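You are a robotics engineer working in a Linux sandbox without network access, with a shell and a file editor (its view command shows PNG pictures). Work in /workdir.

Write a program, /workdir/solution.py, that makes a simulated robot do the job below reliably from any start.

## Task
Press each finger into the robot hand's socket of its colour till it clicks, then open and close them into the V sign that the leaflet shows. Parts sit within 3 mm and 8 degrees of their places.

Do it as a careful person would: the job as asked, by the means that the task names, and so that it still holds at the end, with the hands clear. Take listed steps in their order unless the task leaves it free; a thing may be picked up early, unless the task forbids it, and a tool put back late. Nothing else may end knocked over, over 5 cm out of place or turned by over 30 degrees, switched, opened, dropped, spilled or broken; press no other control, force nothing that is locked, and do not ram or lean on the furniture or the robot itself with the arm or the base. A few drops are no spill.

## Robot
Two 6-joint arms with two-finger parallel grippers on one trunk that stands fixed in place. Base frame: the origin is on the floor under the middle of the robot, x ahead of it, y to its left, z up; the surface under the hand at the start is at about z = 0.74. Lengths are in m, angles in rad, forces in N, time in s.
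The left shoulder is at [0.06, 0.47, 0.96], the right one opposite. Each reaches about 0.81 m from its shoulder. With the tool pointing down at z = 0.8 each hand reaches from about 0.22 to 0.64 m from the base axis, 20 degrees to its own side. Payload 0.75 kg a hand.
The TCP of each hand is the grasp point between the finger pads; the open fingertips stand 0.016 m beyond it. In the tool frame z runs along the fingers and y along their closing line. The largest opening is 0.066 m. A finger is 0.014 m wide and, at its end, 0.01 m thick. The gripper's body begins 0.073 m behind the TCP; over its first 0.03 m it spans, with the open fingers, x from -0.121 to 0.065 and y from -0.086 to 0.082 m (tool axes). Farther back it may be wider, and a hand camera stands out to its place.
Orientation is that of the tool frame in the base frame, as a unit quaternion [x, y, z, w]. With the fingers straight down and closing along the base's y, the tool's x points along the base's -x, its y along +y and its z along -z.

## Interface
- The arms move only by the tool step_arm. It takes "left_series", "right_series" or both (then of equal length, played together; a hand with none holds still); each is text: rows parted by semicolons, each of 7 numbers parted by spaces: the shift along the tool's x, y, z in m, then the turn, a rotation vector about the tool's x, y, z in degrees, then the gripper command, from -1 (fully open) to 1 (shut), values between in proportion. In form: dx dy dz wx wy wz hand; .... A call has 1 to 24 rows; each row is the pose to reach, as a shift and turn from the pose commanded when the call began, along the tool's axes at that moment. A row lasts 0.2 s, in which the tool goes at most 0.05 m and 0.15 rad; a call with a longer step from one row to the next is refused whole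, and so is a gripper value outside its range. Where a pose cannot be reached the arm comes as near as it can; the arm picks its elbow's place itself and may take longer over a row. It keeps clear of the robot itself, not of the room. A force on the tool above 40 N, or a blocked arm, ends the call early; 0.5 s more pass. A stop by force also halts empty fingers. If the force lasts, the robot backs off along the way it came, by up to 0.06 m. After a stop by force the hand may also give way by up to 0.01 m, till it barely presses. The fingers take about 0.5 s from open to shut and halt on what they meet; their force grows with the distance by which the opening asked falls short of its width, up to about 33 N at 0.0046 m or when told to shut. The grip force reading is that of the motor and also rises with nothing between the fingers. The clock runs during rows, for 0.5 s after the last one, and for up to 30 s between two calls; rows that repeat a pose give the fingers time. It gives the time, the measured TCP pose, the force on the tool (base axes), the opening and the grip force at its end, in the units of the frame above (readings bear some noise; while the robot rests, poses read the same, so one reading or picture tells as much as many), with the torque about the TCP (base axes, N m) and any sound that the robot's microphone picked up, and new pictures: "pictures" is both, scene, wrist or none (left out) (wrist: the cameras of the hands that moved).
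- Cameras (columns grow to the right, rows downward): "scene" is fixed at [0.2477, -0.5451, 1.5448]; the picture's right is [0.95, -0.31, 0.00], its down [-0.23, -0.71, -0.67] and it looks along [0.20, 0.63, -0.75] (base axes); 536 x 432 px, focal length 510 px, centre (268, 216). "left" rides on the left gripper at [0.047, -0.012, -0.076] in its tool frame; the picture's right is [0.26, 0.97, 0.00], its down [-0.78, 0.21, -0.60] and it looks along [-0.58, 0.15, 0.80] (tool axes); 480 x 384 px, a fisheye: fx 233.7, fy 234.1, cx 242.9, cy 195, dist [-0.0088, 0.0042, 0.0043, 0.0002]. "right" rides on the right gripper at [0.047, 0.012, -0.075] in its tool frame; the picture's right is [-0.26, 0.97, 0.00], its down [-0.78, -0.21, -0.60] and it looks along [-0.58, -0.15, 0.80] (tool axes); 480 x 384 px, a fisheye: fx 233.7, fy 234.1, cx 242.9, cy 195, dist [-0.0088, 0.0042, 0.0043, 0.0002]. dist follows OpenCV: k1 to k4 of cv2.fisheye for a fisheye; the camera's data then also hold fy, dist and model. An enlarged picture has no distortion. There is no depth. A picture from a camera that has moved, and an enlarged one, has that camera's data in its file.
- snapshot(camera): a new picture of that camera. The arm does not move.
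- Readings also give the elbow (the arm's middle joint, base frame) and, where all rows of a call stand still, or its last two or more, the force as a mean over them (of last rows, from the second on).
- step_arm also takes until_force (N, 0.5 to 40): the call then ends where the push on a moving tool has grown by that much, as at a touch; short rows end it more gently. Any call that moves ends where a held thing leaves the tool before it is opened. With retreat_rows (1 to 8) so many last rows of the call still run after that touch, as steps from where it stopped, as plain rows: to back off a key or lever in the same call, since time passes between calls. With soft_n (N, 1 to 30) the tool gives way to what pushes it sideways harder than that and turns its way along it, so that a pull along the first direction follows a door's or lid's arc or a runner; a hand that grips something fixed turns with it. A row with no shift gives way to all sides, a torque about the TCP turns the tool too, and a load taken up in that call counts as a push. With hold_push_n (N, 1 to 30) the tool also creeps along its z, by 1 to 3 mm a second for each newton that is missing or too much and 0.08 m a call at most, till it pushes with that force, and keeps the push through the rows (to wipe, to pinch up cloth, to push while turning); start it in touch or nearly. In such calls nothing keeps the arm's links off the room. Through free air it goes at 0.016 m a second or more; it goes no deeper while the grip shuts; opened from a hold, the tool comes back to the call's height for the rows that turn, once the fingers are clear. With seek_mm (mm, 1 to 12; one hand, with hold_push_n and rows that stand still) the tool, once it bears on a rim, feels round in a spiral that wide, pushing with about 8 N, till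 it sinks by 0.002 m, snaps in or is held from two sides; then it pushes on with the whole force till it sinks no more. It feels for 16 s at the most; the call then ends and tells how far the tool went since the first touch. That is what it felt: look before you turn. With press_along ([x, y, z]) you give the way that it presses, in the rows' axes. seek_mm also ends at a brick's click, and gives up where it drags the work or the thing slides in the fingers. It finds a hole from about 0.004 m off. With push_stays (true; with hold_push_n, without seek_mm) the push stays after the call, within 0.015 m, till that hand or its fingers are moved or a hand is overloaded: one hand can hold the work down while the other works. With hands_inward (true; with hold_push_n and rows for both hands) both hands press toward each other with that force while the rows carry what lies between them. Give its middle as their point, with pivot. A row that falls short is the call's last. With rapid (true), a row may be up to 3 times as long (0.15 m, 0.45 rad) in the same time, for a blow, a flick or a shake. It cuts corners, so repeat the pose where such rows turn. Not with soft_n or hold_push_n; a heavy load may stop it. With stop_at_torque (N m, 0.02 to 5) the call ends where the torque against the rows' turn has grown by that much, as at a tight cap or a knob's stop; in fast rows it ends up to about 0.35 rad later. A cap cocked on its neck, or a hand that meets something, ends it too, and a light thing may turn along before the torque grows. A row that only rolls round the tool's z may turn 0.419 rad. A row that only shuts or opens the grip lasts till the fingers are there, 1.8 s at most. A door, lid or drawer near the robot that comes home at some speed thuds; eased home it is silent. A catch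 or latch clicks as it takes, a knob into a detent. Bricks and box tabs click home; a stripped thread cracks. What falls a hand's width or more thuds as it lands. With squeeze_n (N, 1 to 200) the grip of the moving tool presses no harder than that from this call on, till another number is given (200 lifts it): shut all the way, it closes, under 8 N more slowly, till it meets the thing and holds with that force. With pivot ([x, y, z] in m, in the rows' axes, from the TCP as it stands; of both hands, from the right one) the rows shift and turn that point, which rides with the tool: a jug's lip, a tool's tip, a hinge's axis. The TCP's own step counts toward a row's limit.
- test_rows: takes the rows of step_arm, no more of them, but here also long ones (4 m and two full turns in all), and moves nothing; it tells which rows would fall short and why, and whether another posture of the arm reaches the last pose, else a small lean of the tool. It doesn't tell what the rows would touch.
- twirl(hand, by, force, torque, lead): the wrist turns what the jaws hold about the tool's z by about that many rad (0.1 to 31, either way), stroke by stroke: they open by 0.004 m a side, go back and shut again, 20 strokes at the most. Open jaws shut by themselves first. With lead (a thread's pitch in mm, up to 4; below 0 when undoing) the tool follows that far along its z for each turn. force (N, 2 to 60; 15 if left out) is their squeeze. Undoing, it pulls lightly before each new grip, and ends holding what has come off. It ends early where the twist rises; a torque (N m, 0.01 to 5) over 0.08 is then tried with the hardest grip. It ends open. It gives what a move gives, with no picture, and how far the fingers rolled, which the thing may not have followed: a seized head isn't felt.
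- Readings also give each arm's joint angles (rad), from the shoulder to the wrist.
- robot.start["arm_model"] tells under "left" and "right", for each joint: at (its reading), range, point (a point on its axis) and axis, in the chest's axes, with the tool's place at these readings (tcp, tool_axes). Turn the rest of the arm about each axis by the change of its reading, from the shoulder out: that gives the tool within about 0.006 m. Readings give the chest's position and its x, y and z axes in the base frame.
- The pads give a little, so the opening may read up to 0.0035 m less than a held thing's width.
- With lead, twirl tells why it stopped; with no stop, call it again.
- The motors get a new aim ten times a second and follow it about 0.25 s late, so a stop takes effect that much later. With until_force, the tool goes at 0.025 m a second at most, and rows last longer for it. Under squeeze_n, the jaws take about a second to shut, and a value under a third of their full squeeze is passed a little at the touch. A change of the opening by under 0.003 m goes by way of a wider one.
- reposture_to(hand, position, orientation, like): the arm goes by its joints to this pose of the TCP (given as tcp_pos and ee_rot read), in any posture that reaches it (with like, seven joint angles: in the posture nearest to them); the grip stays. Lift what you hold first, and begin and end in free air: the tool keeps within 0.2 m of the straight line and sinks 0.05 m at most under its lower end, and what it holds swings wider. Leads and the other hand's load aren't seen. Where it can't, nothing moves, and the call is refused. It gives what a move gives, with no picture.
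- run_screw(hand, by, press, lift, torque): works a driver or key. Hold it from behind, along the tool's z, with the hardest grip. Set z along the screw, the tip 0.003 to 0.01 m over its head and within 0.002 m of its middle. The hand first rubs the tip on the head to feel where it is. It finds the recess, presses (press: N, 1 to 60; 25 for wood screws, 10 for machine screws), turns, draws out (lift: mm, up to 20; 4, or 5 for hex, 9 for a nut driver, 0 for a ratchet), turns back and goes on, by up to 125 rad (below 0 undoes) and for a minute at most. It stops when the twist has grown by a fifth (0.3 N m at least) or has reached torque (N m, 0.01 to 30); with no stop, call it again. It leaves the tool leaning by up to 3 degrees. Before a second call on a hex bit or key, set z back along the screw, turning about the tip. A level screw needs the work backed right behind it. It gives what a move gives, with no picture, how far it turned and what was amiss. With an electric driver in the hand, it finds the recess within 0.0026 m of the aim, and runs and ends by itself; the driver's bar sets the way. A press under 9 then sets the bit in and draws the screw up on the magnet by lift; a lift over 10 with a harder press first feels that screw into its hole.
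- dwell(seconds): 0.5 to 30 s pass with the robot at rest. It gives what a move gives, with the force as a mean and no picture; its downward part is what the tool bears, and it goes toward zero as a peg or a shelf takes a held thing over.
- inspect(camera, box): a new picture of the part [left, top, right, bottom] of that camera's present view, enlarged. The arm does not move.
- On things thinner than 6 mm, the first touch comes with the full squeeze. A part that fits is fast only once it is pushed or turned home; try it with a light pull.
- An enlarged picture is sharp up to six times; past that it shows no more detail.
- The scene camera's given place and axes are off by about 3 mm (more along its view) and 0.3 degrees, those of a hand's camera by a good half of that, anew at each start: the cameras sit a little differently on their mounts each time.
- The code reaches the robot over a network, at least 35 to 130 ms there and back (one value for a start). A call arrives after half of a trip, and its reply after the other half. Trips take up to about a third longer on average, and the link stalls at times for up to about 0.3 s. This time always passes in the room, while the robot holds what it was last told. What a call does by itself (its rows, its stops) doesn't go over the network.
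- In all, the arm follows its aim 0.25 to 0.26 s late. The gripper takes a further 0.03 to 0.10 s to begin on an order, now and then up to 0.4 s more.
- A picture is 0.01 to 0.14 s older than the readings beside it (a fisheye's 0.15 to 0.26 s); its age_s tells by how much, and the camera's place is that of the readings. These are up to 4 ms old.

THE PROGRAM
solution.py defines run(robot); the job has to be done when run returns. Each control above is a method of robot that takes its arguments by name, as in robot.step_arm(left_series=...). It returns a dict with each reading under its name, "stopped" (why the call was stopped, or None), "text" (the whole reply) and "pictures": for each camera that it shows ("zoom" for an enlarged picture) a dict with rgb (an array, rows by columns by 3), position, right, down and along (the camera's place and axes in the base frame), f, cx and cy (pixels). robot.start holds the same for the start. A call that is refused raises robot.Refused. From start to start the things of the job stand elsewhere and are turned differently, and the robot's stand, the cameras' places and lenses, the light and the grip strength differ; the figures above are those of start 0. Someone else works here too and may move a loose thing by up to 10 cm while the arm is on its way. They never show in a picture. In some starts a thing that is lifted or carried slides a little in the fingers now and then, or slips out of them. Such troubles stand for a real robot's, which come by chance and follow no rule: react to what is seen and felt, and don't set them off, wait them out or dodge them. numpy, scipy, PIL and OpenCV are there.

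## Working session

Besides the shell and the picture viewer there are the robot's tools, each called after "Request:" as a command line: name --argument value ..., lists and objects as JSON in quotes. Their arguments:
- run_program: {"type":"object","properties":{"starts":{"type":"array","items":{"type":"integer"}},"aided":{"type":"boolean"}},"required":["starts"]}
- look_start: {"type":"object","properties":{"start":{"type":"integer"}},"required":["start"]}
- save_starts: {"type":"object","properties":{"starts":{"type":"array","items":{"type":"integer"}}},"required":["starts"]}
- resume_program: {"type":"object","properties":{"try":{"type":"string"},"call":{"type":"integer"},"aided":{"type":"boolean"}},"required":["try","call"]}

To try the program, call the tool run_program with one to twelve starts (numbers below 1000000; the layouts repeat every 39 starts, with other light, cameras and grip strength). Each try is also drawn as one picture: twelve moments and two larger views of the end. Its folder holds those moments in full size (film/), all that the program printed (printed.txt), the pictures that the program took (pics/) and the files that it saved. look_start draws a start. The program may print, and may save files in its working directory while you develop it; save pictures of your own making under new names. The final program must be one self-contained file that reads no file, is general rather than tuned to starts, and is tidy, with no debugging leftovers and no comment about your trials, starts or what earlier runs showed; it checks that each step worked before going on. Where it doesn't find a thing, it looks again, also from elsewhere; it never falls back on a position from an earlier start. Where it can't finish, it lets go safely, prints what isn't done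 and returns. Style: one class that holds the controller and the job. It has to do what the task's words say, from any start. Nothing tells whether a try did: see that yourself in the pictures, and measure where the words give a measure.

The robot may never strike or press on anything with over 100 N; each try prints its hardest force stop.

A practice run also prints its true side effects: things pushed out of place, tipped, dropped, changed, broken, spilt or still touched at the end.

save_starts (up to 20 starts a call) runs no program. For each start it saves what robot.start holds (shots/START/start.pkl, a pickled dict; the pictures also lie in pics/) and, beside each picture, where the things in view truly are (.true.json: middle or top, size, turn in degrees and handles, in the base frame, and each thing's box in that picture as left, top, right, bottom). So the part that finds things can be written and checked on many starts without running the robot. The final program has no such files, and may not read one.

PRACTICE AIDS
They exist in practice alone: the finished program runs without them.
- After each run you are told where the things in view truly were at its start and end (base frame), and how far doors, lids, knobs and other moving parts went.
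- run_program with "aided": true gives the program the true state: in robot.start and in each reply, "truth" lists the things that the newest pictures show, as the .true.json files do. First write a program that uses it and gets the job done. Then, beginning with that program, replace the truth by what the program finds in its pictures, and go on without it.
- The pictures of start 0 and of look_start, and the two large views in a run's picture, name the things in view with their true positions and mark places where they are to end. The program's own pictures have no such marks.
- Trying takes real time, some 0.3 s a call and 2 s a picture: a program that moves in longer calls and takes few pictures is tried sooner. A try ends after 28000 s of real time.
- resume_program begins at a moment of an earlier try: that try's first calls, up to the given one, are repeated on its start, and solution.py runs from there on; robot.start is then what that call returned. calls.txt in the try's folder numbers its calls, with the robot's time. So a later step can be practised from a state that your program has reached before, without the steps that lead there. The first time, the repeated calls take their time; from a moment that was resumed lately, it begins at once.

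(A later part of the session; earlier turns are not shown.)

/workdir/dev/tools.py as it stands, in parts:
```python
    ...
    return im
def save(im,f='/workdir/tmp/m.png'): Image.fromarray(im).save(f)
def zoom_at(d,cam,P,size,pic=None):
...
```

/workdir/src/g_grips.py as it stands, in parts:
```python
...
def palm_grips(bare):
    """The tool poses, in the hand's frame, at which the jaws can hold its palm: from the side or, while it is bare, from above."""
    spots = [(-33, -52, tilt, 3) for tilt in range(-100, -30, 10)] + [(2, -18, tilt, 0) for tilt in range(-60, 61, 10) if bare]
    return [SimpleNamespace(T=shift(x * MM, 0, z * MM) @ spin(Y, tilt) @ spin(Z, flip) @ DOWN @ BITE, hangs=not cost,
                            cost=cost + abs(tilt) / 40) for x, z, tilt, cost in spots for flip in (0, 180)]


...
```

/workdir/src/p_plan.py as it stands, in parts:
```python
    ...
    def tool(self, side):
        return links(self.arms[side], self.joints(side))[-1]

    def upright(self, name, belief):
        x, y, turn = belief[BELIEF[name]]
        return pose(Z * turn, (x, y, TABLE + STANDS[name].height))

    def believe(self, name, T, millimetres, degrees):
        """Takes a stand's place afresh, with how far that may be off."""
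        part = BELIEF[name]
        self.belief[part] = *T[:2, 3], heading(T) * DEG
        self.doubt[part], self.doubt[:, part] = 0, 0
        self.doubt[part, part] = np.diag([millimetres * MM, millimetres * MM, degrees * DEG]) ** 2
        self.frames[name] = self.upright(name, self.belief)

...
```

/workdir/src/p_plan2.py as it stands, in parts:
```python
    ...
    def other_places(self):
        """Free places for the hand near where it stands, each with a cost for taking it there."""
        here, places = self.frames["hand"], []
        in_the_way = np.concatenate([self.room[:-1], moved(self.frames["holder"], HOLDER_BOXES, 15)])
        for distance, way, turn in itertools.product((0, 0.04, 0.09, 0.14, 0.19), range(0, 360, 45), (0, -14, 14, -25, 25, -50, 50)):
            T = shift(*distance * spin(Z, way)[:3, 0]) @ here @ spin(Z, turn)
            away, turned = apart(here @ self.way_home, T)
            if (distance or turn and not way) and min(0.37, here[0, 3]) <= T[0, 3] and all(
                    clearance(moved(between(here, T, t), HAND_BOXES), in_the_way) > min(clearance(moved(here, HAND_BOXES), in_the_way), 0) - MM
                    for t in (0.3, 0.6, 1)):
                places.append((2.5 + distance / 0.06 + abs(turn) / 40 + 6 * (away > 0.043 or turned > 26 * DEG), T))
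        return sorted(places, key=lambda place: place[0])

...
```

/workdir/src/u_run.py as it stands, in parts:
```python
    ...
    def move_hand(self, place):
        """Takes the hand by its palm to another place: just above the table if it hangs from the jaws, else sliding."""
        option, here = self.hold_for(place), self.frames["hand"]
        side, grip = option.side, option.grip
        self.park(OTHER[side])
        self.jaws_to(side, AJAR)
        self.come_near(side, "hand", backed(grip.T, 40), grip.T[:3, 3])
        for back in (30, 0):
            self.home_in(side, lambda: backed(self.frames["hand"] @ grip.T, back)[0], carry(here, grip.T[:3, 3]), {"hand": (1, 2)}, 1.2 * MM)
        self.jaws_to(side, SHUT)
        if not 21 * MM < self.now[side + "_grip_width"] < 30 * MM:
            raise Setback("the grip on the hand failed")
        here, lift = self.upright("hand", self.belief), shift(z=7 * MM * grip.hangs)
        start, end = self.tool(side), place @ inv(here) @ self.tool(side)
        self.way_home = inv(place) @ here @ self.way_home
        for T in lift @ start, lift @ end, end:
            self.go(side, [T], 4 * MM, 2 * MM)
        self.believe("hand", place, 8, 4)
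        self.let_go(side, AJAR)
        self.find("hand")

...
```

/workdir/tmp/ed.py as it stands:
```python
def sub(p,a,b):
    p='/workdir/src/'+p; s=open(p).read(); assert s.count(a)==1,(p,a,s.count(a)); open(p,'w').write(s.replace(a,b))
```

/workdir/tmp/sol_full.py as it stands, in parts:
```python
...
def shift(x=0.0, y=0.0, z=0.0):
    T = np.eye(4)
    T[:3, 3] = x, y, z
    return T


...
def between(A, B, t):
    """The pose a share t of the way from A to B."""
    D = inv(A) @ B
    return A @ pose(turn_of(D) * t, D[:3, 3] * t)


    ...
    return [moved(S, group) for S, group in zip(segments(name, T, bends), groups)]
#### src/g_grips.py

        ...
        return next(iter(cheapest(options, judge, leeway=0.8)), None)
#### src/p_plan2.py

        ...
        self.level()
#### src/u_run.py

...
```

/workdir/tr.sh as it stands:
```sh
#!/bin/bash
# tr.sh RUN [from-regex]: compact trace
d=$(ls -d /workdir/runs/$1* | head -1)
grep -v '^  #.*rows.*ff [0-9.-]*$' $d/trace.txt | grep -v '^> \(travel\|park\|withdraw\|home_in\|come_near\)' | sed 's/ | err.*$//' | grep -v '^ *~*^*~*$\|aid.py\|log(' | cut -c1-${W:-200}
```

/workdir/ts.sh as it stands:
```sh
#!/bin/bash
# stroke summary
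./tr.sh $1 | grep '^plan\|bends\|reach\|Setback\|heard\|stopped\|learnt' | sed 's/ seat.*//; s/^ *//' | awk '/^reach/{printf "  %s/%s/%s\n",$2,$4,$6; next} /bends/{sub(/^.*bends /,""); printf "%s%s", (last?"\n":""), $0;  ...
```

Request:
run_program --starts '[12,63,38,40,59,52]' --aided true

```text
start 12: the program ran to its end; ended at 1451 s after 663 calls; force stops 0; side effects: none; picture: runs/027_start12/film.png
truly, at the start (base frame, m): printed robot hand middle [0.463, 0.143, 0.818], turned -166.0 degrees; printed index finger middle [0.399, -0.027, 0.78], turned -117.0 degrees; printed long finger middle [0.335, -0.15, 0.78], turned -117.0 degrees; printed ring finger middle [0.357, -0.109, 0.78], turned -117.0 degrees; printed little finger middle [0.419, 0.014, 0.78], turned -117.0 degrees; printed thumb middle [0.378, -0.068, 0.78], turned -117.0 degrees; ring finger tip middle [0.36, -0.103, 0.852], turned to 0.0 degrees (shut 0.0, open 95.0); index finger tip middle [0.393, -0.038, 0.85], turned to 0.0 degrees (shut 0.0, open 95.0); ring finger link middle [0.358, -0.107, 0.814], turned to 0.0 degrees (shut 0.0, open 95.0); thumb tip middle [0.378, -0.068, 0.82], turned to 0.0 degrees (shut 0.0, open 95.0); long finger link middle [0.314, -0.139, 0.795], turned to 85.0 degrees (shut 0.0, open 95.0); index finger link middle [0.397, -0.031, 0.814], turned to 0.0 degrees (shut 0.0, open 95.0); long finger tip middle [0.291, -0.129, 0.777], turned to 85.0 degrees (shut 0.0, open 95.0); finger holder middle [0.385, -0.072, 0.758], turned -117.0 degrees; little finger link middle [0.404, 0.022, 0.795], turned to 85.0 degrees (shut 0.0, open 95.0); little finger tip middle [0.386, 0.029, 0.782], turned to 85.0 degrees (shut 0.0,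 open 95.0)
truly, at the end (base frame, m): printed robot hand middle [0.466, 0.144, 0.818], turned -179.0 degrees; printed index finger middle [0.431, 0.143, 0.9], turned -178.0 degrees; printed long finger middle [0.455, 0.144, 0.9], turned 180.0 degrees; printed ring finger middle [0.479, 0.144, 0.9], turned -179.0 degrees; printed little finger middle [0.503, 0.144, 0.9], turned -180.0 degrees; printed thumb middle [0.403, 0.167, 0.838], turned -179.0 degrees; heater cover middle [0.406, -0.48, 0.818], turned -90.0 degrees; index finger tip middle [0.419, 0.143, 0.97], turned to 0.0 degrees (shut 0.0, open 95.0); new nozzle middle [0.366, -0.355, 0.766], turned 90.0 degrees; red plug middle [0.336, 0.413, 0.746], turned -180.0 degrees; green plug middle [0.291, 0.386, 0.746], turned -180.0 degrees; long finger tip middle [0.463, 0.144, 0.978], turned to 1.4 degrees (shut 0.0, open 95.0); index finger link middle [0.427, 0.143, 0.934], turned to 0.0 degrees (shut 0.0, open 95.0); nozzle block middle [0.366, -0.355, 0.753], turned -90.0 degrees; yellow plug middle [0.381, 0.378, 0.746], turned -180.0 degrees; ring finger tip middle [0.477, 0.186, 0.899], turned to 89.4 degrees (shut 0.0, open 95.0)
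truly, parts that move: ring finger tip turns from 0 (shut) to 95 (open) degrees: 0 at the start, 0 to 89.4 on the way, 89.4 at the end; index finger tip turns from 0 (shut) to 95 (open) degrees: 0 at the start, 0 to 0 on the way, 0 at the end; ring finger link turns from 0 (shut) to 95 (open) degrees: 0 at the start, 0 to 87.4 on the way, 87.4 at the end; thumb tip turns from 0 (shut) to 95 (open) degrees: 0 at the start, 0 to 87.4 on the way, 87.4 at the end; long finger link turns from 0 (shut) to 95 (open) degrees: 85 at the start, -0 to 87 on the way, 0 at the end; index finger link turns from 0 (shut) to 95 (open) degrees: 0 at the start, 0 to 4.1 on the way, 0 at the end; long finger tip turns from 0 (shut) to 95 (open) degrees: 85 at the start, 1.4 to 86.2 on the way, 1.4 at the end; little finger link turns from 0 (shut) to 95 (open) degrees: 85 at the start, 85 to 88.1 on the way, 88.1 at the end
The hand shows the V sign.

start 63: the program ran to its end; ended at 2339 s after 880 calls; force stops 0; side effects: none; picture: runs/027_start63/film.png
truly, at the start (base frame, m): printed robot hand middle [0.359, 0.1, 0.818], turned 84.0 degrees; printed index finger middle [0.403, -0.072, 0.78], turned -114.0 degrees; printed long finger middle [0.348, -0.198, 0.78], turned -114.0 degrees; printed ring finger middle [0.367, -0.156, 0.78], turned -114.0 degrees; printed little finger middle [0.421, -0.029, 0.78], turned -114.0 degrees; printed thumb middle [0.385, -0.114, 0.78], turned -114.0 degrees; ring finger tip middle [0.369, -0.149, 0.852], turned to 0.0 degrees (shut 0.0, open 95.0); index finger tip middle [0.399, -0.083, 0.85], turned to 0.0 degrees (shut 0.0, open 95.0); ring finger link middle [0.368, -0.154, 0.814], turned to 0.0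 degrees (shut 0.0, open 95.0); thumb tip middle [0.385, -0.114, 0.82], turned to 0.0 degrees (shut 0.0, open 95.0); long finger link middle [0.326, -0.188, 0.795], turned to 85.0 degrees (shut 0.0, open 95.0); index finger link middle [0.402, -0.075, 0.814], turned to 0.0 degrees (shut 0.0, open 95.0); little finger link middle [0.405, -0.022, 0.795], turned to 85.0 degrees (shut 0.0, open 95.0); long finger tip middle [0.303, -0.18, 0.777], turned to 85.0 degrees (shut 0.0, open 95.0); little finger tip middle [0.387, -0.016, 0.782], turned to 85.0 degrees (shut 0.0, open 95.0); yellow plug middle [0.331, 0.328, 0.746], turned -180.0 degrees
truly, at the end (base frame, m): printed robot hand middle [0.356, 0.147, 0.818], turned 86.0 degrees; printed index finger middle [0.359, 0.182, 0.9], turned 87.0 degrees; printed long finger middle [0.357, 0.157, 0.901], turned 84.0 degrees; printed ring finger middle [0.355, 0.134, 0.9], turned 85.0 degrees; printed little finger middle [0.353, 0.11, 0.9], turned 85.0 degrees; printed thumb middle [0.385, 0.208, 0.838], turned 86.0 degrees; heater cover middle [0.356, -0.53, 0.818], turned -90.0 degrees; index finger tip middle [0.36, 0.193, 0.97], turned to 0.4 degrees (shut 0.0, open 95.0); index finger link middle [0.359, 0.186, 0.934], turned to 0.8 degrees (shut 0.0, open 95.0); long finger tip middle [0.357, 0.149, 0.979], turned to 2.1 degrees (shut 0.0, open 95.0); new nozzle middle [0.316, -0.405, 0.766], turned 90.0 degrees; long finger link middle [0.357, 0.155, 0.938], turned to 0.0 degrees (shut 0.0, open 95.0); nozzle block middle [0.316, -0.405, 0.753], turned -90.0 degrees; red plug middle [0.286, 0.363, 0.746], turned -180.0 degrees; blue plug middle [0.376, 0.353, 0.746], turned -180.0 degrees; thumb tip middle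 [0.383, 0.182, 0.852], turned to 89.7 degrees (shut 0.0, open 95.0)
truly, parts that move: ring finger tip turns from 0 (shut) to 95 (open) degrees: 0 at the start, 0 to 86.6 on the way, 86.6 at the end; index finger tip turns from 0 (shut) to 95 (open) degrees: 0 at the start, 0 to 0.4 on the way, 0.4 at the end; ring finger link turns from 0 (shut) to 95 (open) degrees: 0 at the start, 0 to 86.2 on the way, 86.2 at the end; thumb tip turns from 0 (shut) to 95 (open) degrees: 0 at the start, 0 to 89.7 on the way, 89.7 at the end; long finger link turns from 0 (shut) to 95 (open) degrees: 85 at the start, 0 to 86.5 on the way, 0 at the end; index finger link turns from 0 (shut) to 95 (open) degrees: 0 at the start, 0 to 0.8 on the way, 0.8 at the end; little finger link turns from 0 (shut) to 95 (open) degrees: 85 at the start, 85 to 88.3 on the way, 88.3 at the end; long finger tip turns from 0 (shut) to 95 (open) degrees: 85 at the start, 2.1 to 85.4 on the way, 2.1 at the end
Setback: the left arm met something
The hand shows the V sign.

start 38: the program ran to its end; ended at 1225 s after 502 calls; force stops 0; side effects: none; picture: runs/027_start38/film.png
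truly, at the start (base frame, m): printed robot hand middle [0.568, -0.089, 0.818], turned 89.0 degrees; printed index finger middle [0.339, -0.105, 0.78], turned -80.0 degrees; printed long finger middle [0.363, -0.241, 0.78], turned -80.0 degrees; printed ring finger middle [0.356, -0.196, 0.78], turned -80.0 degrees; printed little finger middle [0.33, -0.06, 0.78], turned -80.0 degrees; printed thumb middle [0.347, -0.15, 0.78], turned -80.0 degrees; ring finger tip middle [0.354, -0.189, 0.852], turned to 0.0 degrees (shut 0.0, open 95.0); index finger tip middle [0.341, -0.117, 0.85], turned to 0.0 degrees (shut 0.0, open 95.0); little finger link middle [0.313, -0.063, 0.795], turned to 85.0 degrees (shut 0.0, open 95.0); ring finger link middle [0.355, -0.193, 0.814], turned to 0.0 degrees (shut 0.0, open 95.0); index finger link middle [0.34, -0.109, 0.814], turned to 0.0 degrees (shut 0.0, open 95.0); long finger link middle [0.341, -0.245, 0.795], turned to 85.0 degrees (shut 0.0, open 95.0); thumb tip middle [0.347, -0.15, 0.82], turned to 0.0 degrees (shut 0.0, open 95.0); little finger tip middle [0.295, -0.068, 0.782], turned to 85.0 degrees (shut 0.0, open 95.0); long finger tip middle [0.317, -0.252, 0.777], turned to 85.0 degrees (shut 0.0, open 95.0); finger holder middle [0.355, -0.149, 0.758], turned -80.0 degrees
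truly, at the end (base frame, m): printed robot hand middle [0.568, -0.089, 0.818], turned 89.0 degrees; printed index finger middle [0.568, -0.054, 0.9], turned 88.0 degrees; printed long finger middle [0.568, -0.078, 0.9], turned 89.0 degrees; printed ring finger middle [0.568, -0.102, 0.9], turned 90.0 degrees; printed little finger middle [0.567, -0.126, 0.9], turned 89.0 degrees; printed thumb middle [0.345, -0.149, 0.78], turned -80.0 degrees; heater cover middle [0.456, -0.58, 0.818], turned -90.0 degrees; new nozzle middle [0.416, -0.455, 0.766], turned 90.0 degrees; nozzle block middle [0.416, -0.455, 0.753], turned -90.0 degrees; red plug middle [0.386, 0.312, 0.746], turned 180.0 degrees; green plug middle [0.341, 0.285, 0.746], turned 180.0 degrees; thumb tip middle [0.345, -0.149, 0.82], turned to 0.0 degrees (shut 0.0, open 95.0); yellow plug middle [0.431, 0.277, 0.746], turned 180.0 degrees; blue plug middle [0.476, 0.302, 0.746], turned 180.0 degrees; scrap tray middle [0.556, -0.455, 0.751], turned -90.0 degrees
truly, parts that move: ring finger tip turns from 0 (shut) to 95 (open) degrees: 0 at the start, 0 to 47.6 on the way, 47.6 at the end; index finger tip turns from 0 (shut) to 95 (open) degrees: 0 at the start, 0 to 0.1 on the way, 0 at the end; little finger link turns from 0 (shut) to 95 (open) degrees: 85 at the start, 85 to 86.1 on the way, 86.1 at the end; ring finger link turns from 0 (shut) to 95 (open) degrees: 0 at the start, 0 to 68.1 on the way, 27.2 at the end; index finger link turns from 0 (shut) to 95 (open) degrees: 0 at the start, 0 to 0.3 on the way, 0 at the end; long finger link turns from 0 (shut) to 95 (open) degrees: 85 at the start, 85 to 88.3 on the way, 88.3 at the end; thumb tip turns from 0 (shut) to 95 (open) degrees: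 0 at the start, 0 to 0 on the way, 0 at the end; little finger tip turns from 0 (shut) to 95 (open) degrees: 85 at the start, 85 to 85 on the way, 85 at the end
Not done: the orange finger isn't in its socket; the green finger isn't as the sign shows it; the yellow finger isn't as the sign shows it

start 40: the program ran to its end; ended at 1803 s after 689 calls; force stops 0; side effects: none; picture: runs/027_start40/film.png
truly, at the start (base frame, m): printed robot hand middle [0.484, 0.108, 0.818], turned -66.0 degrees; printed index finger middle [0.533, -0.104, 0.78], turned -84.0 degrees; printed long finger middle [0.546, -0.241, 0.78], turned -84.0 degrees; printed ring finger middle [0.542, -0.195, 0.78], turned -84.0 degrees; printed little finger middle [0.528, -0.058, 0.78], turned -84.0 degrees; printed thumb middle [0.537, -0.15, 0.78], turned -84.0 degrees; index finger tip middle [0.534, -0.116, 0.85], turned to 0.0 degrees (shut 0.0, open 95.0); ring finger tip middle [0.541, -0.188, 0.852], turned to 0.0 degrees (shut 0.0, open 95.0); thumb tip middle [0.537, -0.15, 0.82], turned to 0.0 degrees (shut 0.0, open 95.0); index finger link middle [0.533, -0.108, 0.814], turned to 0.0 degrees (shut 0.0, open 95.0); ring finger link middle [0.542, -0.193, 0.814], turned to 0.0 degrees (shut 0.0, open 95.0); little finger tip middle [0.491, -0.063, 0.782], turned to 85.0 degrees (shut 0.0, open 95.0); little finger link middle [0.51, -0.06, 0.795], turned to 85.0 degrees (shut 0.0, open 95.0); long finger link middle [0.523, -0.243, 0.795], turned to 85.0 degrees (shut 0.0, open 95.0); long finger tip middle [0.498, -0.248, 0.777], turned to 85.0 degrees (shut 0.0, open 95.0); finger holder middle [0.545, -0.149, 0.758], turned -84.0 degrees
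truly, at the end (base frame, m): printed robot hand middle [0.482, 0.105, 0.818], turned -65.0 degrees; printed index finger middle [0.497, 0.073, 0.9], turned -63.0 degrees; printed long finger middle [0.487, 0.095, 0.9], turned -66.0 degrees; printed ring finger middle [0.477, 0.117, 0.9], turned -64.0 degrees; printed little finger middle [0.466, 0.138, 0.9], turned -63.0 degrees; printed thumb middle [0.488, 0.038, 0.838], turned -65.0 degrees; heater cover middle [0.456, -0.53, 0.818], turned -90.0 degrees; new nozzle middle [0.416, -0.405, 0.766], turned 90.0 degrees; nozzle block middle [0.416, -0.405, 0.753], turned -90.0 degrees; red plug middle [0.386, 0.362, 0.746], turned 180.0 degrees; green plug middle [0.341, 0.335, 0.746], turned 180.0 degrees; little finger link middle [0.451, 0.131, 0.915], turned to 88.7 degrees (shut 0.0, open 95.0); yellow plug middle [0.431, 0.327, 0.746], turned 180.0 degrees; little finger tip middle [0.435, 0.121, 0.902], turned to 85.0 degrees (shut 0.0, open 95.0); blue plug middle [0.476, 0.352, 0.746], turned 180.0 degrees; long finger tip middle [0.484, 0.102, 0.978], turned to 0.0 degrees (shut 0.0, open 95.0)
truly, parts that move: index finger tip turns from 0 (shut) to 95 (open) degrees: 0 at the start, 0 to 0.5 on the way, 0 at the end; ring finger tip turns from 0 (shut) to 95 (open) degrees: 0 at the start, 0 to 85.1 on the way, 85.1 at the end; thumb tip turns from 0 (shut) to 95 (open) degrees: 0 at the start, 0 to 85 on the way, 85 at the end; index finger link turns from 0 (shut) to 95 (open) degrees: 0 at the start, 0 to 0.5 on the way, 0.5 at the end; ring finger link turns from 0 (shut) to 95 (open) degrees: 0 at the start, 0 to 84.1 on the way, 84.1 at the end; little finger tip turns from 0 (shut) to 95 (open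) degrees: 85 at the start, 84.9 to 85 on the way, 85 at the end; little finger link turns from 0 (shut) to 95 (open) degrees: 85 at the start, 85 to 88.7 on the way, 88.7 at the end; long finger link turns from 0 (shut) to 95 (open) degrees: 85 at the start, -0 to 89.8 on the way, 0 at the end
The hand shows the V sign.

start 59: the program ran to its end; ended at 1862 s after 696 calls; force stops 0; side effects: none; picture: runs/027_start59/film.png
truly, at the start (base frame, m): printed robot hand middle [0.4, 0.08, 0.818], turned -18.0 degrees; printed index finger middle [0.324, -0.136, 0.78], turned -66.0 degrees; printed long finger middle [0.379, -0.263, 0.78], turned -66.0 degrees; printed ring finger middle [0.361, -0.221, 0.78], turned -66.0 degrees; printed little finger middle [0.305, -0.095, 0.78], turned -66.0 degrees; printed thumb middle [0.343, -0.179, 0.78], turned -66.0 degrees; index finger tip middle [0.329, -0.147, 0.85], turned to 0.0 degrees (shut 0.0, open 95.0); ring finger tip middle [0.358, -0.214, 0.852], turned to 0.0 degrees (shut 0.0, open 95.0); thumb tip middle [0.343, -0.179, 0.82], turned to 0.0 degrees (shut 0.0, open 95.0); index finger link middle [0.326, -0.14, 0.814], turned to 0.0 degrees (shut 0.0, open 95.0); ring finger link middle [0.36, -0.218, 0.814], turned to 0.0 degrees (shut 0.0, open 95.0); little finger link middle [0.289, -0.101, 0.795], turned to 85.0 degrees (shut 0.0, open 95.0); yellow plug middle [0.381, 0.228, 0.746], turned -180.0 degrees; green plug middle [0.291, 0.236, 0.746], turned -180.0 degrees; long finger link middle [0.358, -0.272, 0.795], turned to 85.0 degrees (shut 0.0, open 95.0); red plug middle [0.336, 0.263, 0.746], turned -180.0 degrees
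truly, at the end (base frame, m): printed robot hand middle [0.401, 0.08, 0.818], turned -18.0 degrees; printed index finger middle [0.434, 0.069, 0.9], turned -18.0 degrees; printed long finger middle [0.411, 0.076, 0.9], turned -18.0 degrees; printed ring finger middle [0.388, 0.084, 0.9], turned -18.0 degrees; printed little finger middle [0.365, 0.091, 0.9], turned -18.0 degrees; printed thumb middle [0.453, 0.037, 0.838], turned -18.0 degrees; new nozzle middle [0.366, -0.505, 0.766], turned 90.0 degrees; heater cover middle [0.406, -0.63, 0.818], turned -90.0 degrees; nozzle block middle [0.366, -0.505, 0.753], turned -90.0 degrees; red plug middle [0.336, 0.263, 0.746], turned -180.0 degrees; long finger tip middle [0.403, 0.079, 0.978], turned to 0.0 degrees (shut 0.0, open 95.0); green plug middle [0.291, 0.236, 0.746], turned -180.0 degrees; scrap tray middle [0.506, -0.505, 0.751], turned -90.0 degrees; long finger link middle [0.408, 0.077, 0.937], turned to 0.0 degrees (shut 0.0, open 95.0); blue plug middle [0.426, 0.253, 0.746], turned -180.0 degrees; little finger link middle [0.36, 0.075, 0.915], turned to 88.8 degrees (shut 0.0, open 95.0)
truly, parts that move: index finger tip turns from 0 (shut) to 95 (open) degrees: 0 at the start, 0 to 0.7 on the way, 0 at the end; ring finger tip turns from 0 (shut) to 95 (open) degrees: 0 at the start, 0 to 90.2 on the way, 90.2 at the end; thumb tip turns from 0 (shut) to 95 (open) degrees: 0 at the start, 0 to 88.8 on the way, 88.8 at the end; index finger link turns from 0 (shut) to 95 (open) degrees: 0 at the start, 0 to 0.8 on the way, 0.8 at the end; ring finger link turns from 0 (shut) to 95 (open) degrees: 0 at the start, 0 to 86.6 on the way, 86.6 at the end; little finger link turns from 0 (shut) to 95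 (open) degrees: 85 at the start, 84.7 to 88.8 on the way, 88.8 at the end; long finger link turns from 0 (shut) to 95 (open) degrees: 85 at the start, -0 to 87.9 on the way, 0 at the end; little finger tip turns from 0 (shut) to 95 (open) degrees: 85 at the start, 84.9 to 85 on the way, 85 at the end
The hand shows the V sign.

start 52: the program ran to its end; ended at 1777 s after 691 calls; force stops 0; side effects: none; picture: runs/027_start52/film.png
truly, at the start (base frame, m): printed robot hand middle [0.495, 0.115, 0.818], turned 18.0 degrees; printed index finger middle [0.398, -0.066, 0.78], turned -94.0 degrees; printed long finger middle [0.389, -0.204, 0.78], turned -94.0 degrees; printed ring finger middle [0.392, -0.158, 0.78], turned -94.0 degrees; printed little finger middle [0.401, -0.02, 0.78], turned -94.0 degrees; printed thumb middle [0.395, -0.112, 0.78], turned -94.0 degrees; ring finger tip middle [0.393, -0.151, 0.852], turned to 0.0 degrees (shut 0.0, open 95.0); index finger tip middle [0.398, -0.078, 0.85], turned to 0.0 degrees (shut 0.0, open 95.0); thumb tip middle [0.395, -0.112, 0.82], turned to 0.0 degrees (shut 0.0, open 95.0); ring finger link middle [0.393, -0.155, 0.814], turned to 0.0 degrees (shut 0.0, open 95.0); index finger link middle [0.398, -0.07, 0.814], turned to 0.0 degrees (shut 0.0, open 95.0); long finger link middle [0.366, -0.202, 0.795], turned to 85.0 degrees (shut 0.0, open 95.0); long finger tip middle [0.341, -0.202, 0.777], turned to 85.0 degrees (shut 0.0, open 95.0); little finger link middle [0.383, -0.019, 0.795], turned to 85.0 degrees (shut 0.0, open 95.0); little finger tip middle [0.364, -0.019, 0.782], turned to 85.0 degrees (shut 0.0, open 95.0); finger holder middle [0.403, -0.112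, 0.758], turned -94.0 degrees
truly, at the end (base frame, m): printed robot hand middle [0.453, 0.117, 0.818], turned -7.0 degrees; printed index finger middle [0.488, 0.113, 0.9], turned -6.0 degrees; printed long finger middle [0.464, 0.116, 0.9], turned -6.0 degrees; printed ring finger middle [0.44, 0.119, 0.9], turned -7.0 degrees; printed little finger middle [0.416, 0.121, 0.9], turned -7.0 degrees; printed thumb middle [0.513, 0.086, 0.838], turned -8.0 degrees; heater cover middle [0.456, -0.53, 0.818], turned -90.0 degrees; new nozzle middle [0.416, -0.405, 0.766], turned 90.0 degrees; nozzle block middle [0.416, -0.405, 0.753], turned -90.0 degrees; green plug middle [0.341, 0.336, 0.746], turned -180.0 degrees; red plug middle [0.386, 0.363, 0.746], turned -180.0 degrees; long finger tip middle [0.456, 0.117, 0.978], turned to 0.0 degrees (shut 0.0, open 95.0); yellow plug middle [0.431, 0.328, 0.746], turned -180.0 degrees; long finger link middle [0.461, 0.116, 0.937], turned to 0.0 degrees (shut 0.0, open 95.0); blue plug middle [0.476, 0.353, 0.746], turned -180.0 degrees; little finger link middle [0.414, 0.105, 0.914], turned to 89.0 degrees (shut 0.0, open 95.0)
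truly, parts that move: ring finger tip turns from 0 (shut) to 95 (open) degrees: 0 at the start, 0 to 91.2 on the way, 91.2 at the end; index finger tip turns from 0 (shut) to 95 (open) degrees: 0 at the start, 0 to 0.6 on the way, 0 at the end; thumb tip turns from 0 (shut) to 95 (open) degrees: 0 at the start, 0 to 95 on the way, 95 at the end; ring finger link turns from 0 (shut) to 95 (open) degrees: 0 at the start, 0 to 85.4 on the way, 85.4 at the end; index finger link turns from 0 (shut) to 95 (open) degrees: 0 at the start, 0 to 0.7 on the way, 0.7 at the end; long finger link turns from 0 (shut) to 95 (open) degrees: 85 at the start, -0 to 87 on the way, 0 at the end; long finger tip turns from 0 (shut) to 95 (open) degrees: 85 at the start, -0 to 85.4 on the way, 0 at the end; little finger link turns from 0 (shut) to 95 (open) degrees: 85 at the start, 85 to 89 on the way, 89 at the end
Setback: the left arm met something
The hand shows the V sign.
```

```bash
cd /workdir; for s in 63 52; do echo "== $s"; grep -n "better\|^foresee" runs/027_start$s/trace.txt | cut -c1-170; awk '/^> move_hand/{f=1} /^plan blue|^plan orange/{if(f) exit} f' runs/027_start$s/trace.txt | grep -v '^> \(travel\|park\|withdraw\|come_near\)\|toolerr' | sed 's/ | err.*//' | cut -c1-150 | tail -32; grep -n -B7 SETBACK runs/027_start$s/trace.txt | sed 's/ | err.*//' | cut -c1-330; done
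```

```text
== 63
45:   better 9.6 ([ 31.  -25.3   0. ] mm, [0. 0. 0.] deg) [0.03 0.03] blue red or 3.0 ye 2.5 gr 0.6 or 0.2
46:   better 6.6 ([39.8  4.   0. ] mm, [0. 0. 0.] deg) [0.   0.04] blue red or 2.0 ye 1.0 gr 0.2 or 0.2
47:foresee 6.616957533661677 ['blue', 'yellow', 'green', 'red', 'orange'] ([39.8  4.   0. ] mm, [0. 0. 0.] deg)
115:   better 3.6 ([0. 0. 0.] mm, [0. 0. 0.] deg) [0. 0.] blue red or 2.0 ye 1.1 gr 0.2 or 0.2
116:foresee 3.554515543621046 ['blue', 'yellow', 'green', 'red', 'orange'] ([0. 0. 0.] mm, [0. 0. 0.] deg)
  #38 t=139 L rows 3 p [0.3602 0.0967 0.8886] F [2.2, -4.2, -17.7] w 26.1 ff 33.0
  #39 t=140 L rows 2 p [0.3591 0.0974 0.8883] F [5.7, -7.6, -16.2] w 26.1 ff 33.1
  #40 t=143 L rows 12 p [0.3562 0.1364 0.8855] F [8.6, -13.0, -14.9] w 26.1 ff 33.0
  #41 t=144 L rows 3 p [0.3568 0.1384 0.8857] F [11.6, -16.5, -15.5] w 26.1 ff 33.3
  #42 t=146 L rows 3 p [0.3572 0.1414 0.8852] F [12.6, -16.8, -18.0] w 26.1 ff 33.1
  #43 t=147 L rows 3 p [0.3575 0.1427 0.8858] F [9.6, -9.6, -24.8] w 26.1 ff 32.9
  #44 t=148 L rows 3 p [0.3578 0.1428 0.8853] F [-1.9, 3.0, -6.9] w 26.1 ff 32.9 stopped in row 1 (left hand): the arm was blocked; the commanded pose
SETBACK the left arm met something
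> regroup [call 44]
> let_go left 0.048 [call 44]
  #45 t=149 L rows 2 p [0.358  0.1429 0.8851] F [-1.1, 1.7, -0.7] w 47.8 ff 0.1
  #46 t=151 L rows 4 p [0.3585 0.1413 0.9192] F [0.4, 0.7, -4.7] w 47.8 ff 0.2
  #47 t=152 L rows 2 p [0.3588 0.1408 0.9286] F [0.1, 1.3, -4.7] w 47.8 ff 0.1
> revisit left hand [call 47]
  #48 t=157 L rows 21 p [0.2639 0.1127 0.9705] F [3.5, -7.4, 1.3] w 47.8 ff 0.0
  #49 t=159 L rows 3 p [0.2538 0.1111 0.9716] F [2.6, -7.3, 1.5] w 47.8 ff 0.1
> recognise left hand [call 49]
  ov016 L hand S share 0.81 n 805 x 0.2 0.5 0.9 0.0 45.6 -2.2
  ov017 L hand S share 0.27 n 393 x 3.4 -1.3 2.1 0.4 38.8 -1.1
       learnt left [ 0.1 -0.3  0.1  0.  -0.5  0.7] hand [360.4 140.8  84.3] true [([0.356, 0.146], 85.0)]
> revisit right holder [call 50]
  #51 t=166 L rows 21 p [0.3362 0.362  1.0677] F [5.5, -2.8, 2.8] w 47.8 ff 0.0
  #52 t=169 L rows 10 p [0.2996 0.4503 1.0993] F [5.0, -0.8, 2.6] w 47.8 ff 0.0
  #53 t=175 R rows 21 p [ 0.3643 -0.289   1.0015] F [-4.6, -3.7, -2.0] w 66.0 ff 0.1
  #54 t=179 R rows 17 p [ 0.2785 -0.0997  0.909 ] F [-0.4, -5.3, 1.5] w 66.0 ff 0.0
> recognise right holder [call 54]
  ov018 R holder S share 0.84 n 2715 x 0.8 -1.1 0.5 2.8 6.8 3.9
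  ov019 R holder S share 0.30 n 891 x 0.5 -0.4 0.8 2.8 6.7 3.1
       learnt right [-2.1 -0.6  0.   6.3  0.1 -2.6] holder [ 387.1 -112.5 -113.8] true [([0.392, -0.117], -114.0)]
> foresee [call 55]
   better 3.6 ([0. 0. 0.] mm, [0. 0. 0.] deg) [0. 0.] blue red or 2.0 ye 1.1 gr 0.2 or 0.2
foresee 3.554515543621046 ['blue', 'yellow', 'green', 'red', 'orange'] ([0. 0. 0.] mm, [0. 0. 0.] deg)
77-  #38 t=139 L rows 3 p [0.3602 0.0967 0.8886] F [2.2, -4.2, -17.7] w 26.1 ff 33.0
78-  #39 t=140 L rows 2 p [0.3591 0.0974 0.8883] F [5.7, -7.6, -16.2] w 26.1 ff 33.1
79-  #40 t=143 L rows 12 p [0.3562 0.1364 0.8855] F [8.6, -13.0, -14.9] w 26.1 ff 33.0
80-  #41 t=144 L rows 3 p [0.3568 0.1384 0.8857] F [11.6, -16.5, -15.5] w 26.1 ff 33.3
81-  #42 t=146 L rows 3 p [0.3572 0.1414 0.8852] F [12.6, -16.8, -18.0] w 26.1 ff 33.1
82-  #43 t=147 L rows 3 p [0.3575 0.1427 0.8858] F [9.6, -9.6, -24.8] w 26.1 ff 32.9
83-  #44 t=148 L rows 3 p [0.3578 0.1428 0.8853] F [-1.9, 3.0, -6.9] w 26.1 ff 32.9 stopped in row 1 (left hand): the arm was blocked; the commanded pose is now the measured one
84:SETBACK the left arm met something
== 52
43:   better 13.0 ([0. 0. 0.] mm, [  0.   0. -25.] deg) [0. 0.] orange green or inf or inf or 6.9 or 2.6 gr 0.3
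44:   better 12.7 ([-38.1  12.1   0. ] mm, [  0.   0. -14.] deg) [-0.04  0.  ] orange green or inf or inf or 2.4 or 6.2 ye 0.3 gr 0.3
45:   better 8.5 ([-18.4  35.5   0. ] mm, [  0.   0. -25.] deg) [-0.03  0.03] blue red or 1.2 or 3.0 ye 0.3 gr 0.3
46:   better 6.0 ([-38.1  12.1   0. ] mm, [  0.   0. -25.] deg) [-0.04  0.  ] blue red or 2.2
47:foresee 5.963273146345423 ['blue', 'yellow', 'green', 'red', 'orange'] ([-38.1  12.1   0. ] mm, [  0.   0. -25.] deg)
129:   better 2.0 ([0. 0. 0.] mm, [0. 0. 0.] deg) [0. 0.] blue red or 2.0
130:foresee 2.0113699677063774 ['blue', 'yellow', 'green', 'red', 'orange'] ([0. 0. 0.] mm, [0. 0. 0.] deg)
  #47 t=149 L rows 4 p [0.4417 0.112  0.9226] F [3.5, -3.7, -2.5] w 48.0 ff 0.1
  #48 t=150 L rows 2 p [0.4393 0.1123 0.9308] F [2.2, -2.5, -3.5] w 48.0 ff 0.0
> revisit left hand [call 48]
  #49 t=156 L rows 21 p [0.448  0.2094 0.9712] F [6.9, -4.9, -0.3] w 48.0 ff 0.0
> recognise left hand [call 49]
  ov017 L hand S share 0.25 n 288 x 3.0 5.1 -2.7 -39.6 -0.3 0.2
  ov018 L hand S share 0.43 n 715 x 0.2 0.5 -24.6 -43.8 0.8 -1.5
> locate hand [call 50]
> search left hand [call 50]
  #51 snapshot taken
  ov019 L hand S share 0.16 n 150 x -1.6 2.5 6.4 25.0 -9.8 -4.5
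  ov020 L hand S share 0.50 n 474 x 0.0 0.4 7.2 3.2 -0.8 -1.7
  ov021 L hand S share 0.29 n 215 x 2.7 -6.1 -5.1 -23.5 -9.1 6.7
  ov022 L hand S share 0.29 n 181 x -1.9 -10.8 -3.8 32.8 -10.6 18.6
  ov023 L hand S share 0.14 n 66 x -0.4 0.2 -0.0 2.5 0.5 1.3
  ov024 L hand S share 0.89 n 575 x 0.1 0.0 -6.6 3.0 -1.1 -2.0
> recognise left hand [call 51]
  ov025 L hand S share 0.76 n 731 x 0.0 0.0 -0.4 0.4 0.2 -0.7
  ov026 L hand S share 0.42 n 614 x 0.3 0.5 -0.8 0.7 -0.1 -1.1
       learnt left [-0.6 -0.2 -0.2  2.2  1.  -2.7] hand [448.4 113.6  -6.9] true [([0.452, 0.118], -6.0)]
> revisit right holder [call 52]
  #53 t=178 L rows 21 p [0.3403 0.4247 1.0848] F [6.2, -2.3, 2.1] w 48.0 ff 0.0
  #54 t=179 L rows 5 p [0.3032 0.4541 1.0995] F [6.5, -1.1, 2.5] w 48.0 ff 0.1
  #55 t=185 R rows 21 p [ 0.3769 -0.2475  1.0085] F [-4.1, -4.7, -1.1] w 66.0 ff 0.0
  #56 t=189 R rows 16 p [ 0.2981 -0.0575  0.9097] F [-3.0, -7.9, -0.3] w 66.0 ff 0.0
> recognise right holder [call 56]
  ov027 R holder S share 0.91 n 2884 x -0.0 0.1 -0.4 0.4 0.4 0.6
  ov028 R holder S share 0.30 n 907 x 0.0 0.2 -0.4 0.4 0.4 0.6
       learnt right [-0.2 -0.4  0.1  0.6  1.  -4.6] holder [ 392.  -113.6  -94.4] true [([0.403, -0.112], -94.0)]
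> foresee [call 57]
   better 2.0 ([0. 0. 0.] mm, [0. 0. 0.] deg) [0. 0.] blue red or 2.0
foresee 2.0113699677063774 ['blue', 'yellow', 'green', 'red', 'orange'] ([0. 0. 0.] mm, [0. 0. 0.] deg)
80-  #39 t=134 L rows 3 p [0.4887 0.11   0.889 ] F [-1.2, 1.9, -16.9] w 25.9 ff 33.2
81-  #40 t=135 L rows 3 p [0.4897 0.1085 0.8895] F [3.4, -4.8, -16.8] w 25.9 ff 32.6
82-  #41 t=140 L rows 21 p [0.4674 0.1112 0.886 ] F [15.3, -14.8, -12.5] w 25.9 ff 33.3
83-  #42 t=142 L rows 9 p [0.4507 0.113  0.886 ] F [16.6, -14.2, -12.4] w 25.9 ff 32.9
84-  #43 t=144 L rows 3 p [0.4497 0.1125 0.886 ] F [14.5, -10.1, -18.9] w 25.9 ff 33.3
85-  #44 t=145 L rows 3 p [0.4439 0.1071 0.8864] F [10.2, -11.9, -21.6] w 25.9 ff 32.9
86-  #45 t=146 L rows 4 p [0.4479 0.1125 0.8857] F [0.5, -0.2, -3.4] w 25.9 ff 33.1 stopped in row 4 (left hand): the arm was blocked; the commanded pose is now the measured one
87:SETBACK the left arm met something
```

```bash
cd /workdir; export OMP_NUM_THREADS=1 OPENBLAS_NUM_THREADS=1; python3 - <<'E'
import sys; sys.path.insert(0,'/workdir/tmp')
from ed import sub
sub('u_run.py','''        """Takes the hand by its palm to another place: just above the table if it hangs from the jaws, else sliding."""
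''','''        """Slides the hand by its palm to another place. A grip from above takes some of its weight."""
''')
sub('u_run.py','''        here, lift = self.upright("hand", self.belief), shift(z=7 * MM * grip.hangs)
        start, end = self.tool(side), place @ inv(here) @ self.tool(side)
        self.way_home = inv(place) @ here @ self.way_home
        for T in lift @ start, lift @ end, end:
            self.go(side, [T], 4 * MM, 2 * MM)
        self.believe("hand", place, 8, 4)
''','''        here, start = self.upright("hand", self.belief), self.tool(side)
        self.go(side, [shift(z=4 * MM * grip.above) @ start], 2 * MM)
        try:
            self.go(side, [between(here, place, t) @ inv(here) @ start for t in (0.25, 0.5, 0.75, 1)], 5 * MM)
        finally:
            self.believe("hand", self.tool(side) @ inv(start) @ here, 8, 4)
            self.way_home = inv(self.frames["hand"]) @ here @ self.way_home
''')
sub('g_grips.py','hangs=not cost','above=not cost')
sub('p_plan2.py','(0, 0.04, 0.09, 0.14, 0.19), range(0, 360, 45), (0, -14, 14, -25, 25, -50, 50)','(0, 0.036, 0.09, 0.14, 0.19), range(0, 360, 45), (0, -13, 13, -24, 24, -50, 50)')
sub('p_plan2.py','away > 0.043','away > 0.04')
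E
./ts.sh 027_start52 | awk '/^plan orange \[/{f=1} f' | head -24 | cut -c1-150;  ./ts.sh 027_start52 | awk '/^plan green \[/{n++} /^plan orange \[/{exit} n>=2' | head -40 | cut -c1-150; for s in 12 63 40 59 52; do awk '/^> review/{f=1} f' runs/027_start$s/trace.txt | grep '^  ov.* LR\|bends' | sed 's/ | err.* \([0-9.]*s\)$/ \1/; s/ x .* \([0-9.]*s\)$/ \1/; s/ hand bends//' | tr -s ' ' | tr '\n' ';' | cut -c1-700; echo; done; ls -l --time-style=+%H:%M runs/027_start*/trace.txt | awk '{print $6,$7}'
```

```text
plan orange [0.] 5.2 R t45@-100w push1 86 4s
learnt right [-0.3 -0.3 0.1 0.5 0.7 -4.9] hand [451.4 117.8 -6.5] [([0.453, 0.117], -7.0)]
[0.] [None, 0.0] ; [0.1] [None, 0.0] ; [0.2] [None, 0.0] ; [9.4] [None, 9.0] ; 9.0/3.1/50.1
[28.] [None, 27.7] ; 9.0/-0.0/38.0
[41.8] [None, 41.6] ; 9.0/0.0/29.0
[54.1] [None, 55.0] ; 9.0/1.0/21.1
[68.] [None, 61.4] ; 9.0/1.0/12.0
[83.9] [None, 84.2] ; 6.8/-2.5/1.7
[94.3] [None, 95.0] ; 1.4/-7.8/-5.1
[94.1] [None, 95.0] ; 
plan orange [94.] NONE 1s
[88.4 86. ] [89.0, 85.0] ; [0.2 0.3] [0.7, 0.0] ; [94.3] [None, 95.0] ; [84.8 90.4] [85.4, 91.2] ; [0.1 0. ] [0.0, 0.0] ; 
plan orange [94.] NONE 0s
[88.6 86.1] [89.0, 85.0] ; [0. 0.9] [0.7, 0.0] ; [93.8] [None, 95.0] ; [84.8 90.6] [85.4, 91.2] ; [0.3 0. ] [0.0, 0.0] ; 
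plan green [70. 1.] 2.8 R t88@-90 pinchx2 30,87 3s
learnt right [-0.3 -0.3 0.1 0.5 0.7 -4.9] hand [450.6 118.1 -6.7] [([0.453, 0.117], -7.0)]
[70.2 0.5] [69.3, 1.0] ; [69.3 0.8] [69.3, 1.0] ; [68.6 1.4] [69.3, 1.0] ; [59.5 20. ] [60.7, 19.0] ; 9.0/-0.8/35.5
[49.6 37.6] [50.0, 38.7] ; 9.0/-1.0/26.2
[43.1 53.5] [44.5, 53.6] ; 9.0/-0.4/17.9
[37.4 66.9] [35.5, 72.8] ; 9.0/1.6/10.8
[34.5 75.5] [33.5, 80.2] ; 5.2/2.2/6.3
[32.3 80.8] [31.4, 85.2] ; 3.0/2.4/3.5
[30.2 84.9] [30.3, 88.1] ; 1.8/2.1/1.4
[29.1 87.3] [29.4, 90.0] ; 1.1/2.0/0.1
[29.9 86.2] [28.6, 91.1] ; 
plan green [30. 86.] 1.8 L t32@-160w push1 86,86 4s
learnt left [-0.8 -0.2 0.1 2. 0.7 -2.7] hand [451. 117.8 -6.7] [([0.453, 0.117], -7.0)]
[28.9 88.8] [28.6, 91.1] ; [29.5 89.1] [28.6, 91.1] ; [28.8 89.5] [28.6, 91.1] ; [28.9 89.4] [28.6, 91.1] ; [48.5 88.6] [49.5, 91.1] ; 9.0/-3.7/24.7
[63.2 87.9] [63.6, 91.2] ; 9.0/-4.2/15.1
[75.4 87.2] [74.9, 91.2] ; 8.8/-3.3/7.2
[79.9 86.8] [79.6, 91.2] ; 4.0/-2.3/4.3
[82.1 86.7] [81.9, 91.2] ; 2.0/-1.7/2.8
[84.4 86.6] [84.2, 91.2] ; 1.3/-1.8/1.4
[84.6 86.5] [84.3, 91.2] ; 1.0/-1.0/1.2
[85.1 86.5] [85.0, 91.2] ; 
 ov293 LR hand+right+blue+red+orange+green+yellow share 0.76 n 3329 blu 0.79 red 0.82 ora 0.80 gre 0.79 yel 0.66 5.5s; blue [88.1 85. ] true [88.1, 85.0]; red [0. 0.7] true [0.0, 0.0]; orange [87.8] true [None, 87.4]; green [87.8 87.8] true [87.4, 89.4]; yellow [0. 1.2] true [0.0, 1.4];

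 ov447 LR hand+right+blue+red+orange+green+yellow share 0.78 n 3311 blu 0.69 red 0.82 ora 0.84 gre 0.77 yel 0.82 4.1s; blue [89.3 85.1] true [88.3, 85.1]; red [0.2 0.6] true [0.8, 0.4]; orange [90.4] true [None, 89.7]; green [86.3 85.4] true [86.2, 86.6]; yellow [0. 2.4] true [0.0, 2.1];

 ov381 LR hand+right+blue+red+orange+green+yellow share 0.79 n 3254 blu 0.79 red 0.78 ora 0.74 gre 0.79 yel 0.79 7.1s; blue [88.5 85.7] true [88.7, 85.0]; red [0. 0.7] true [0.5, 0.0]; orange [85.7] true [None, 85.0]; green [84. 84.3] true [84.1, 85.1]; yellow [0. 0.] true [0.0, 0.0];

 ov348 LR hand+right+blue+red+orange+green+yellow share 0.77 n 3527 blu 0.80 red 0.73 ora 0.77 gre 0.75 yel 0.80 9.5s; blue [89.3 85.6] true [88.8, 85.0]; red [0.1 0.5] true [0.8, 0.0]; orange [89.9] true [None, 88.8]; green [86.8 89.5] true [86.6, 90.2]; yellow [0.1 0. ] true [0.0, 0.0];

 ov299 LR hand+right+blue+red+orange+green+yellow share 0.81 n 3498 blu 0.76 red 0.83 ora 0.81 gre 0.81 yel 0.83 4.1s; blue [88.4 86. ] true [89.0, 85.0]; red [0.2 0.3] true [0.7, 0.0]; orange [94.3] true [None, 95.0]; green [84.8 90.4] true [85.4, 91.2]; yellow [0.1 0. ] true [0.0, 0.0]; ov303 LR hand+right+blue+red+orange+green+yellow share 0.79 n 3353 blu 0.73 red 0.78 ora 0.75 gre 0.80 yel 0.85 5.0s; blue [88.6 86.1] true [89.0, 85.0]; red [0. 0.9] true [0.7, 0.0]; orange [93.8] true [None, 95.0]; green [84.8 90.6] true [85.4, 91.2]; yellow [0.3 0. ] true [0.0, 0.0];

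17:28 runs/027_start12/trace.txt
17:30 runs/027_start38/trace.txt
17:40 runs/027_start40/trace.txt
17:41 runs/027_start52/trace.txt
17:43 runs/027_start59/trace.txt
18:00 runs/027_start63/trace.txt
```

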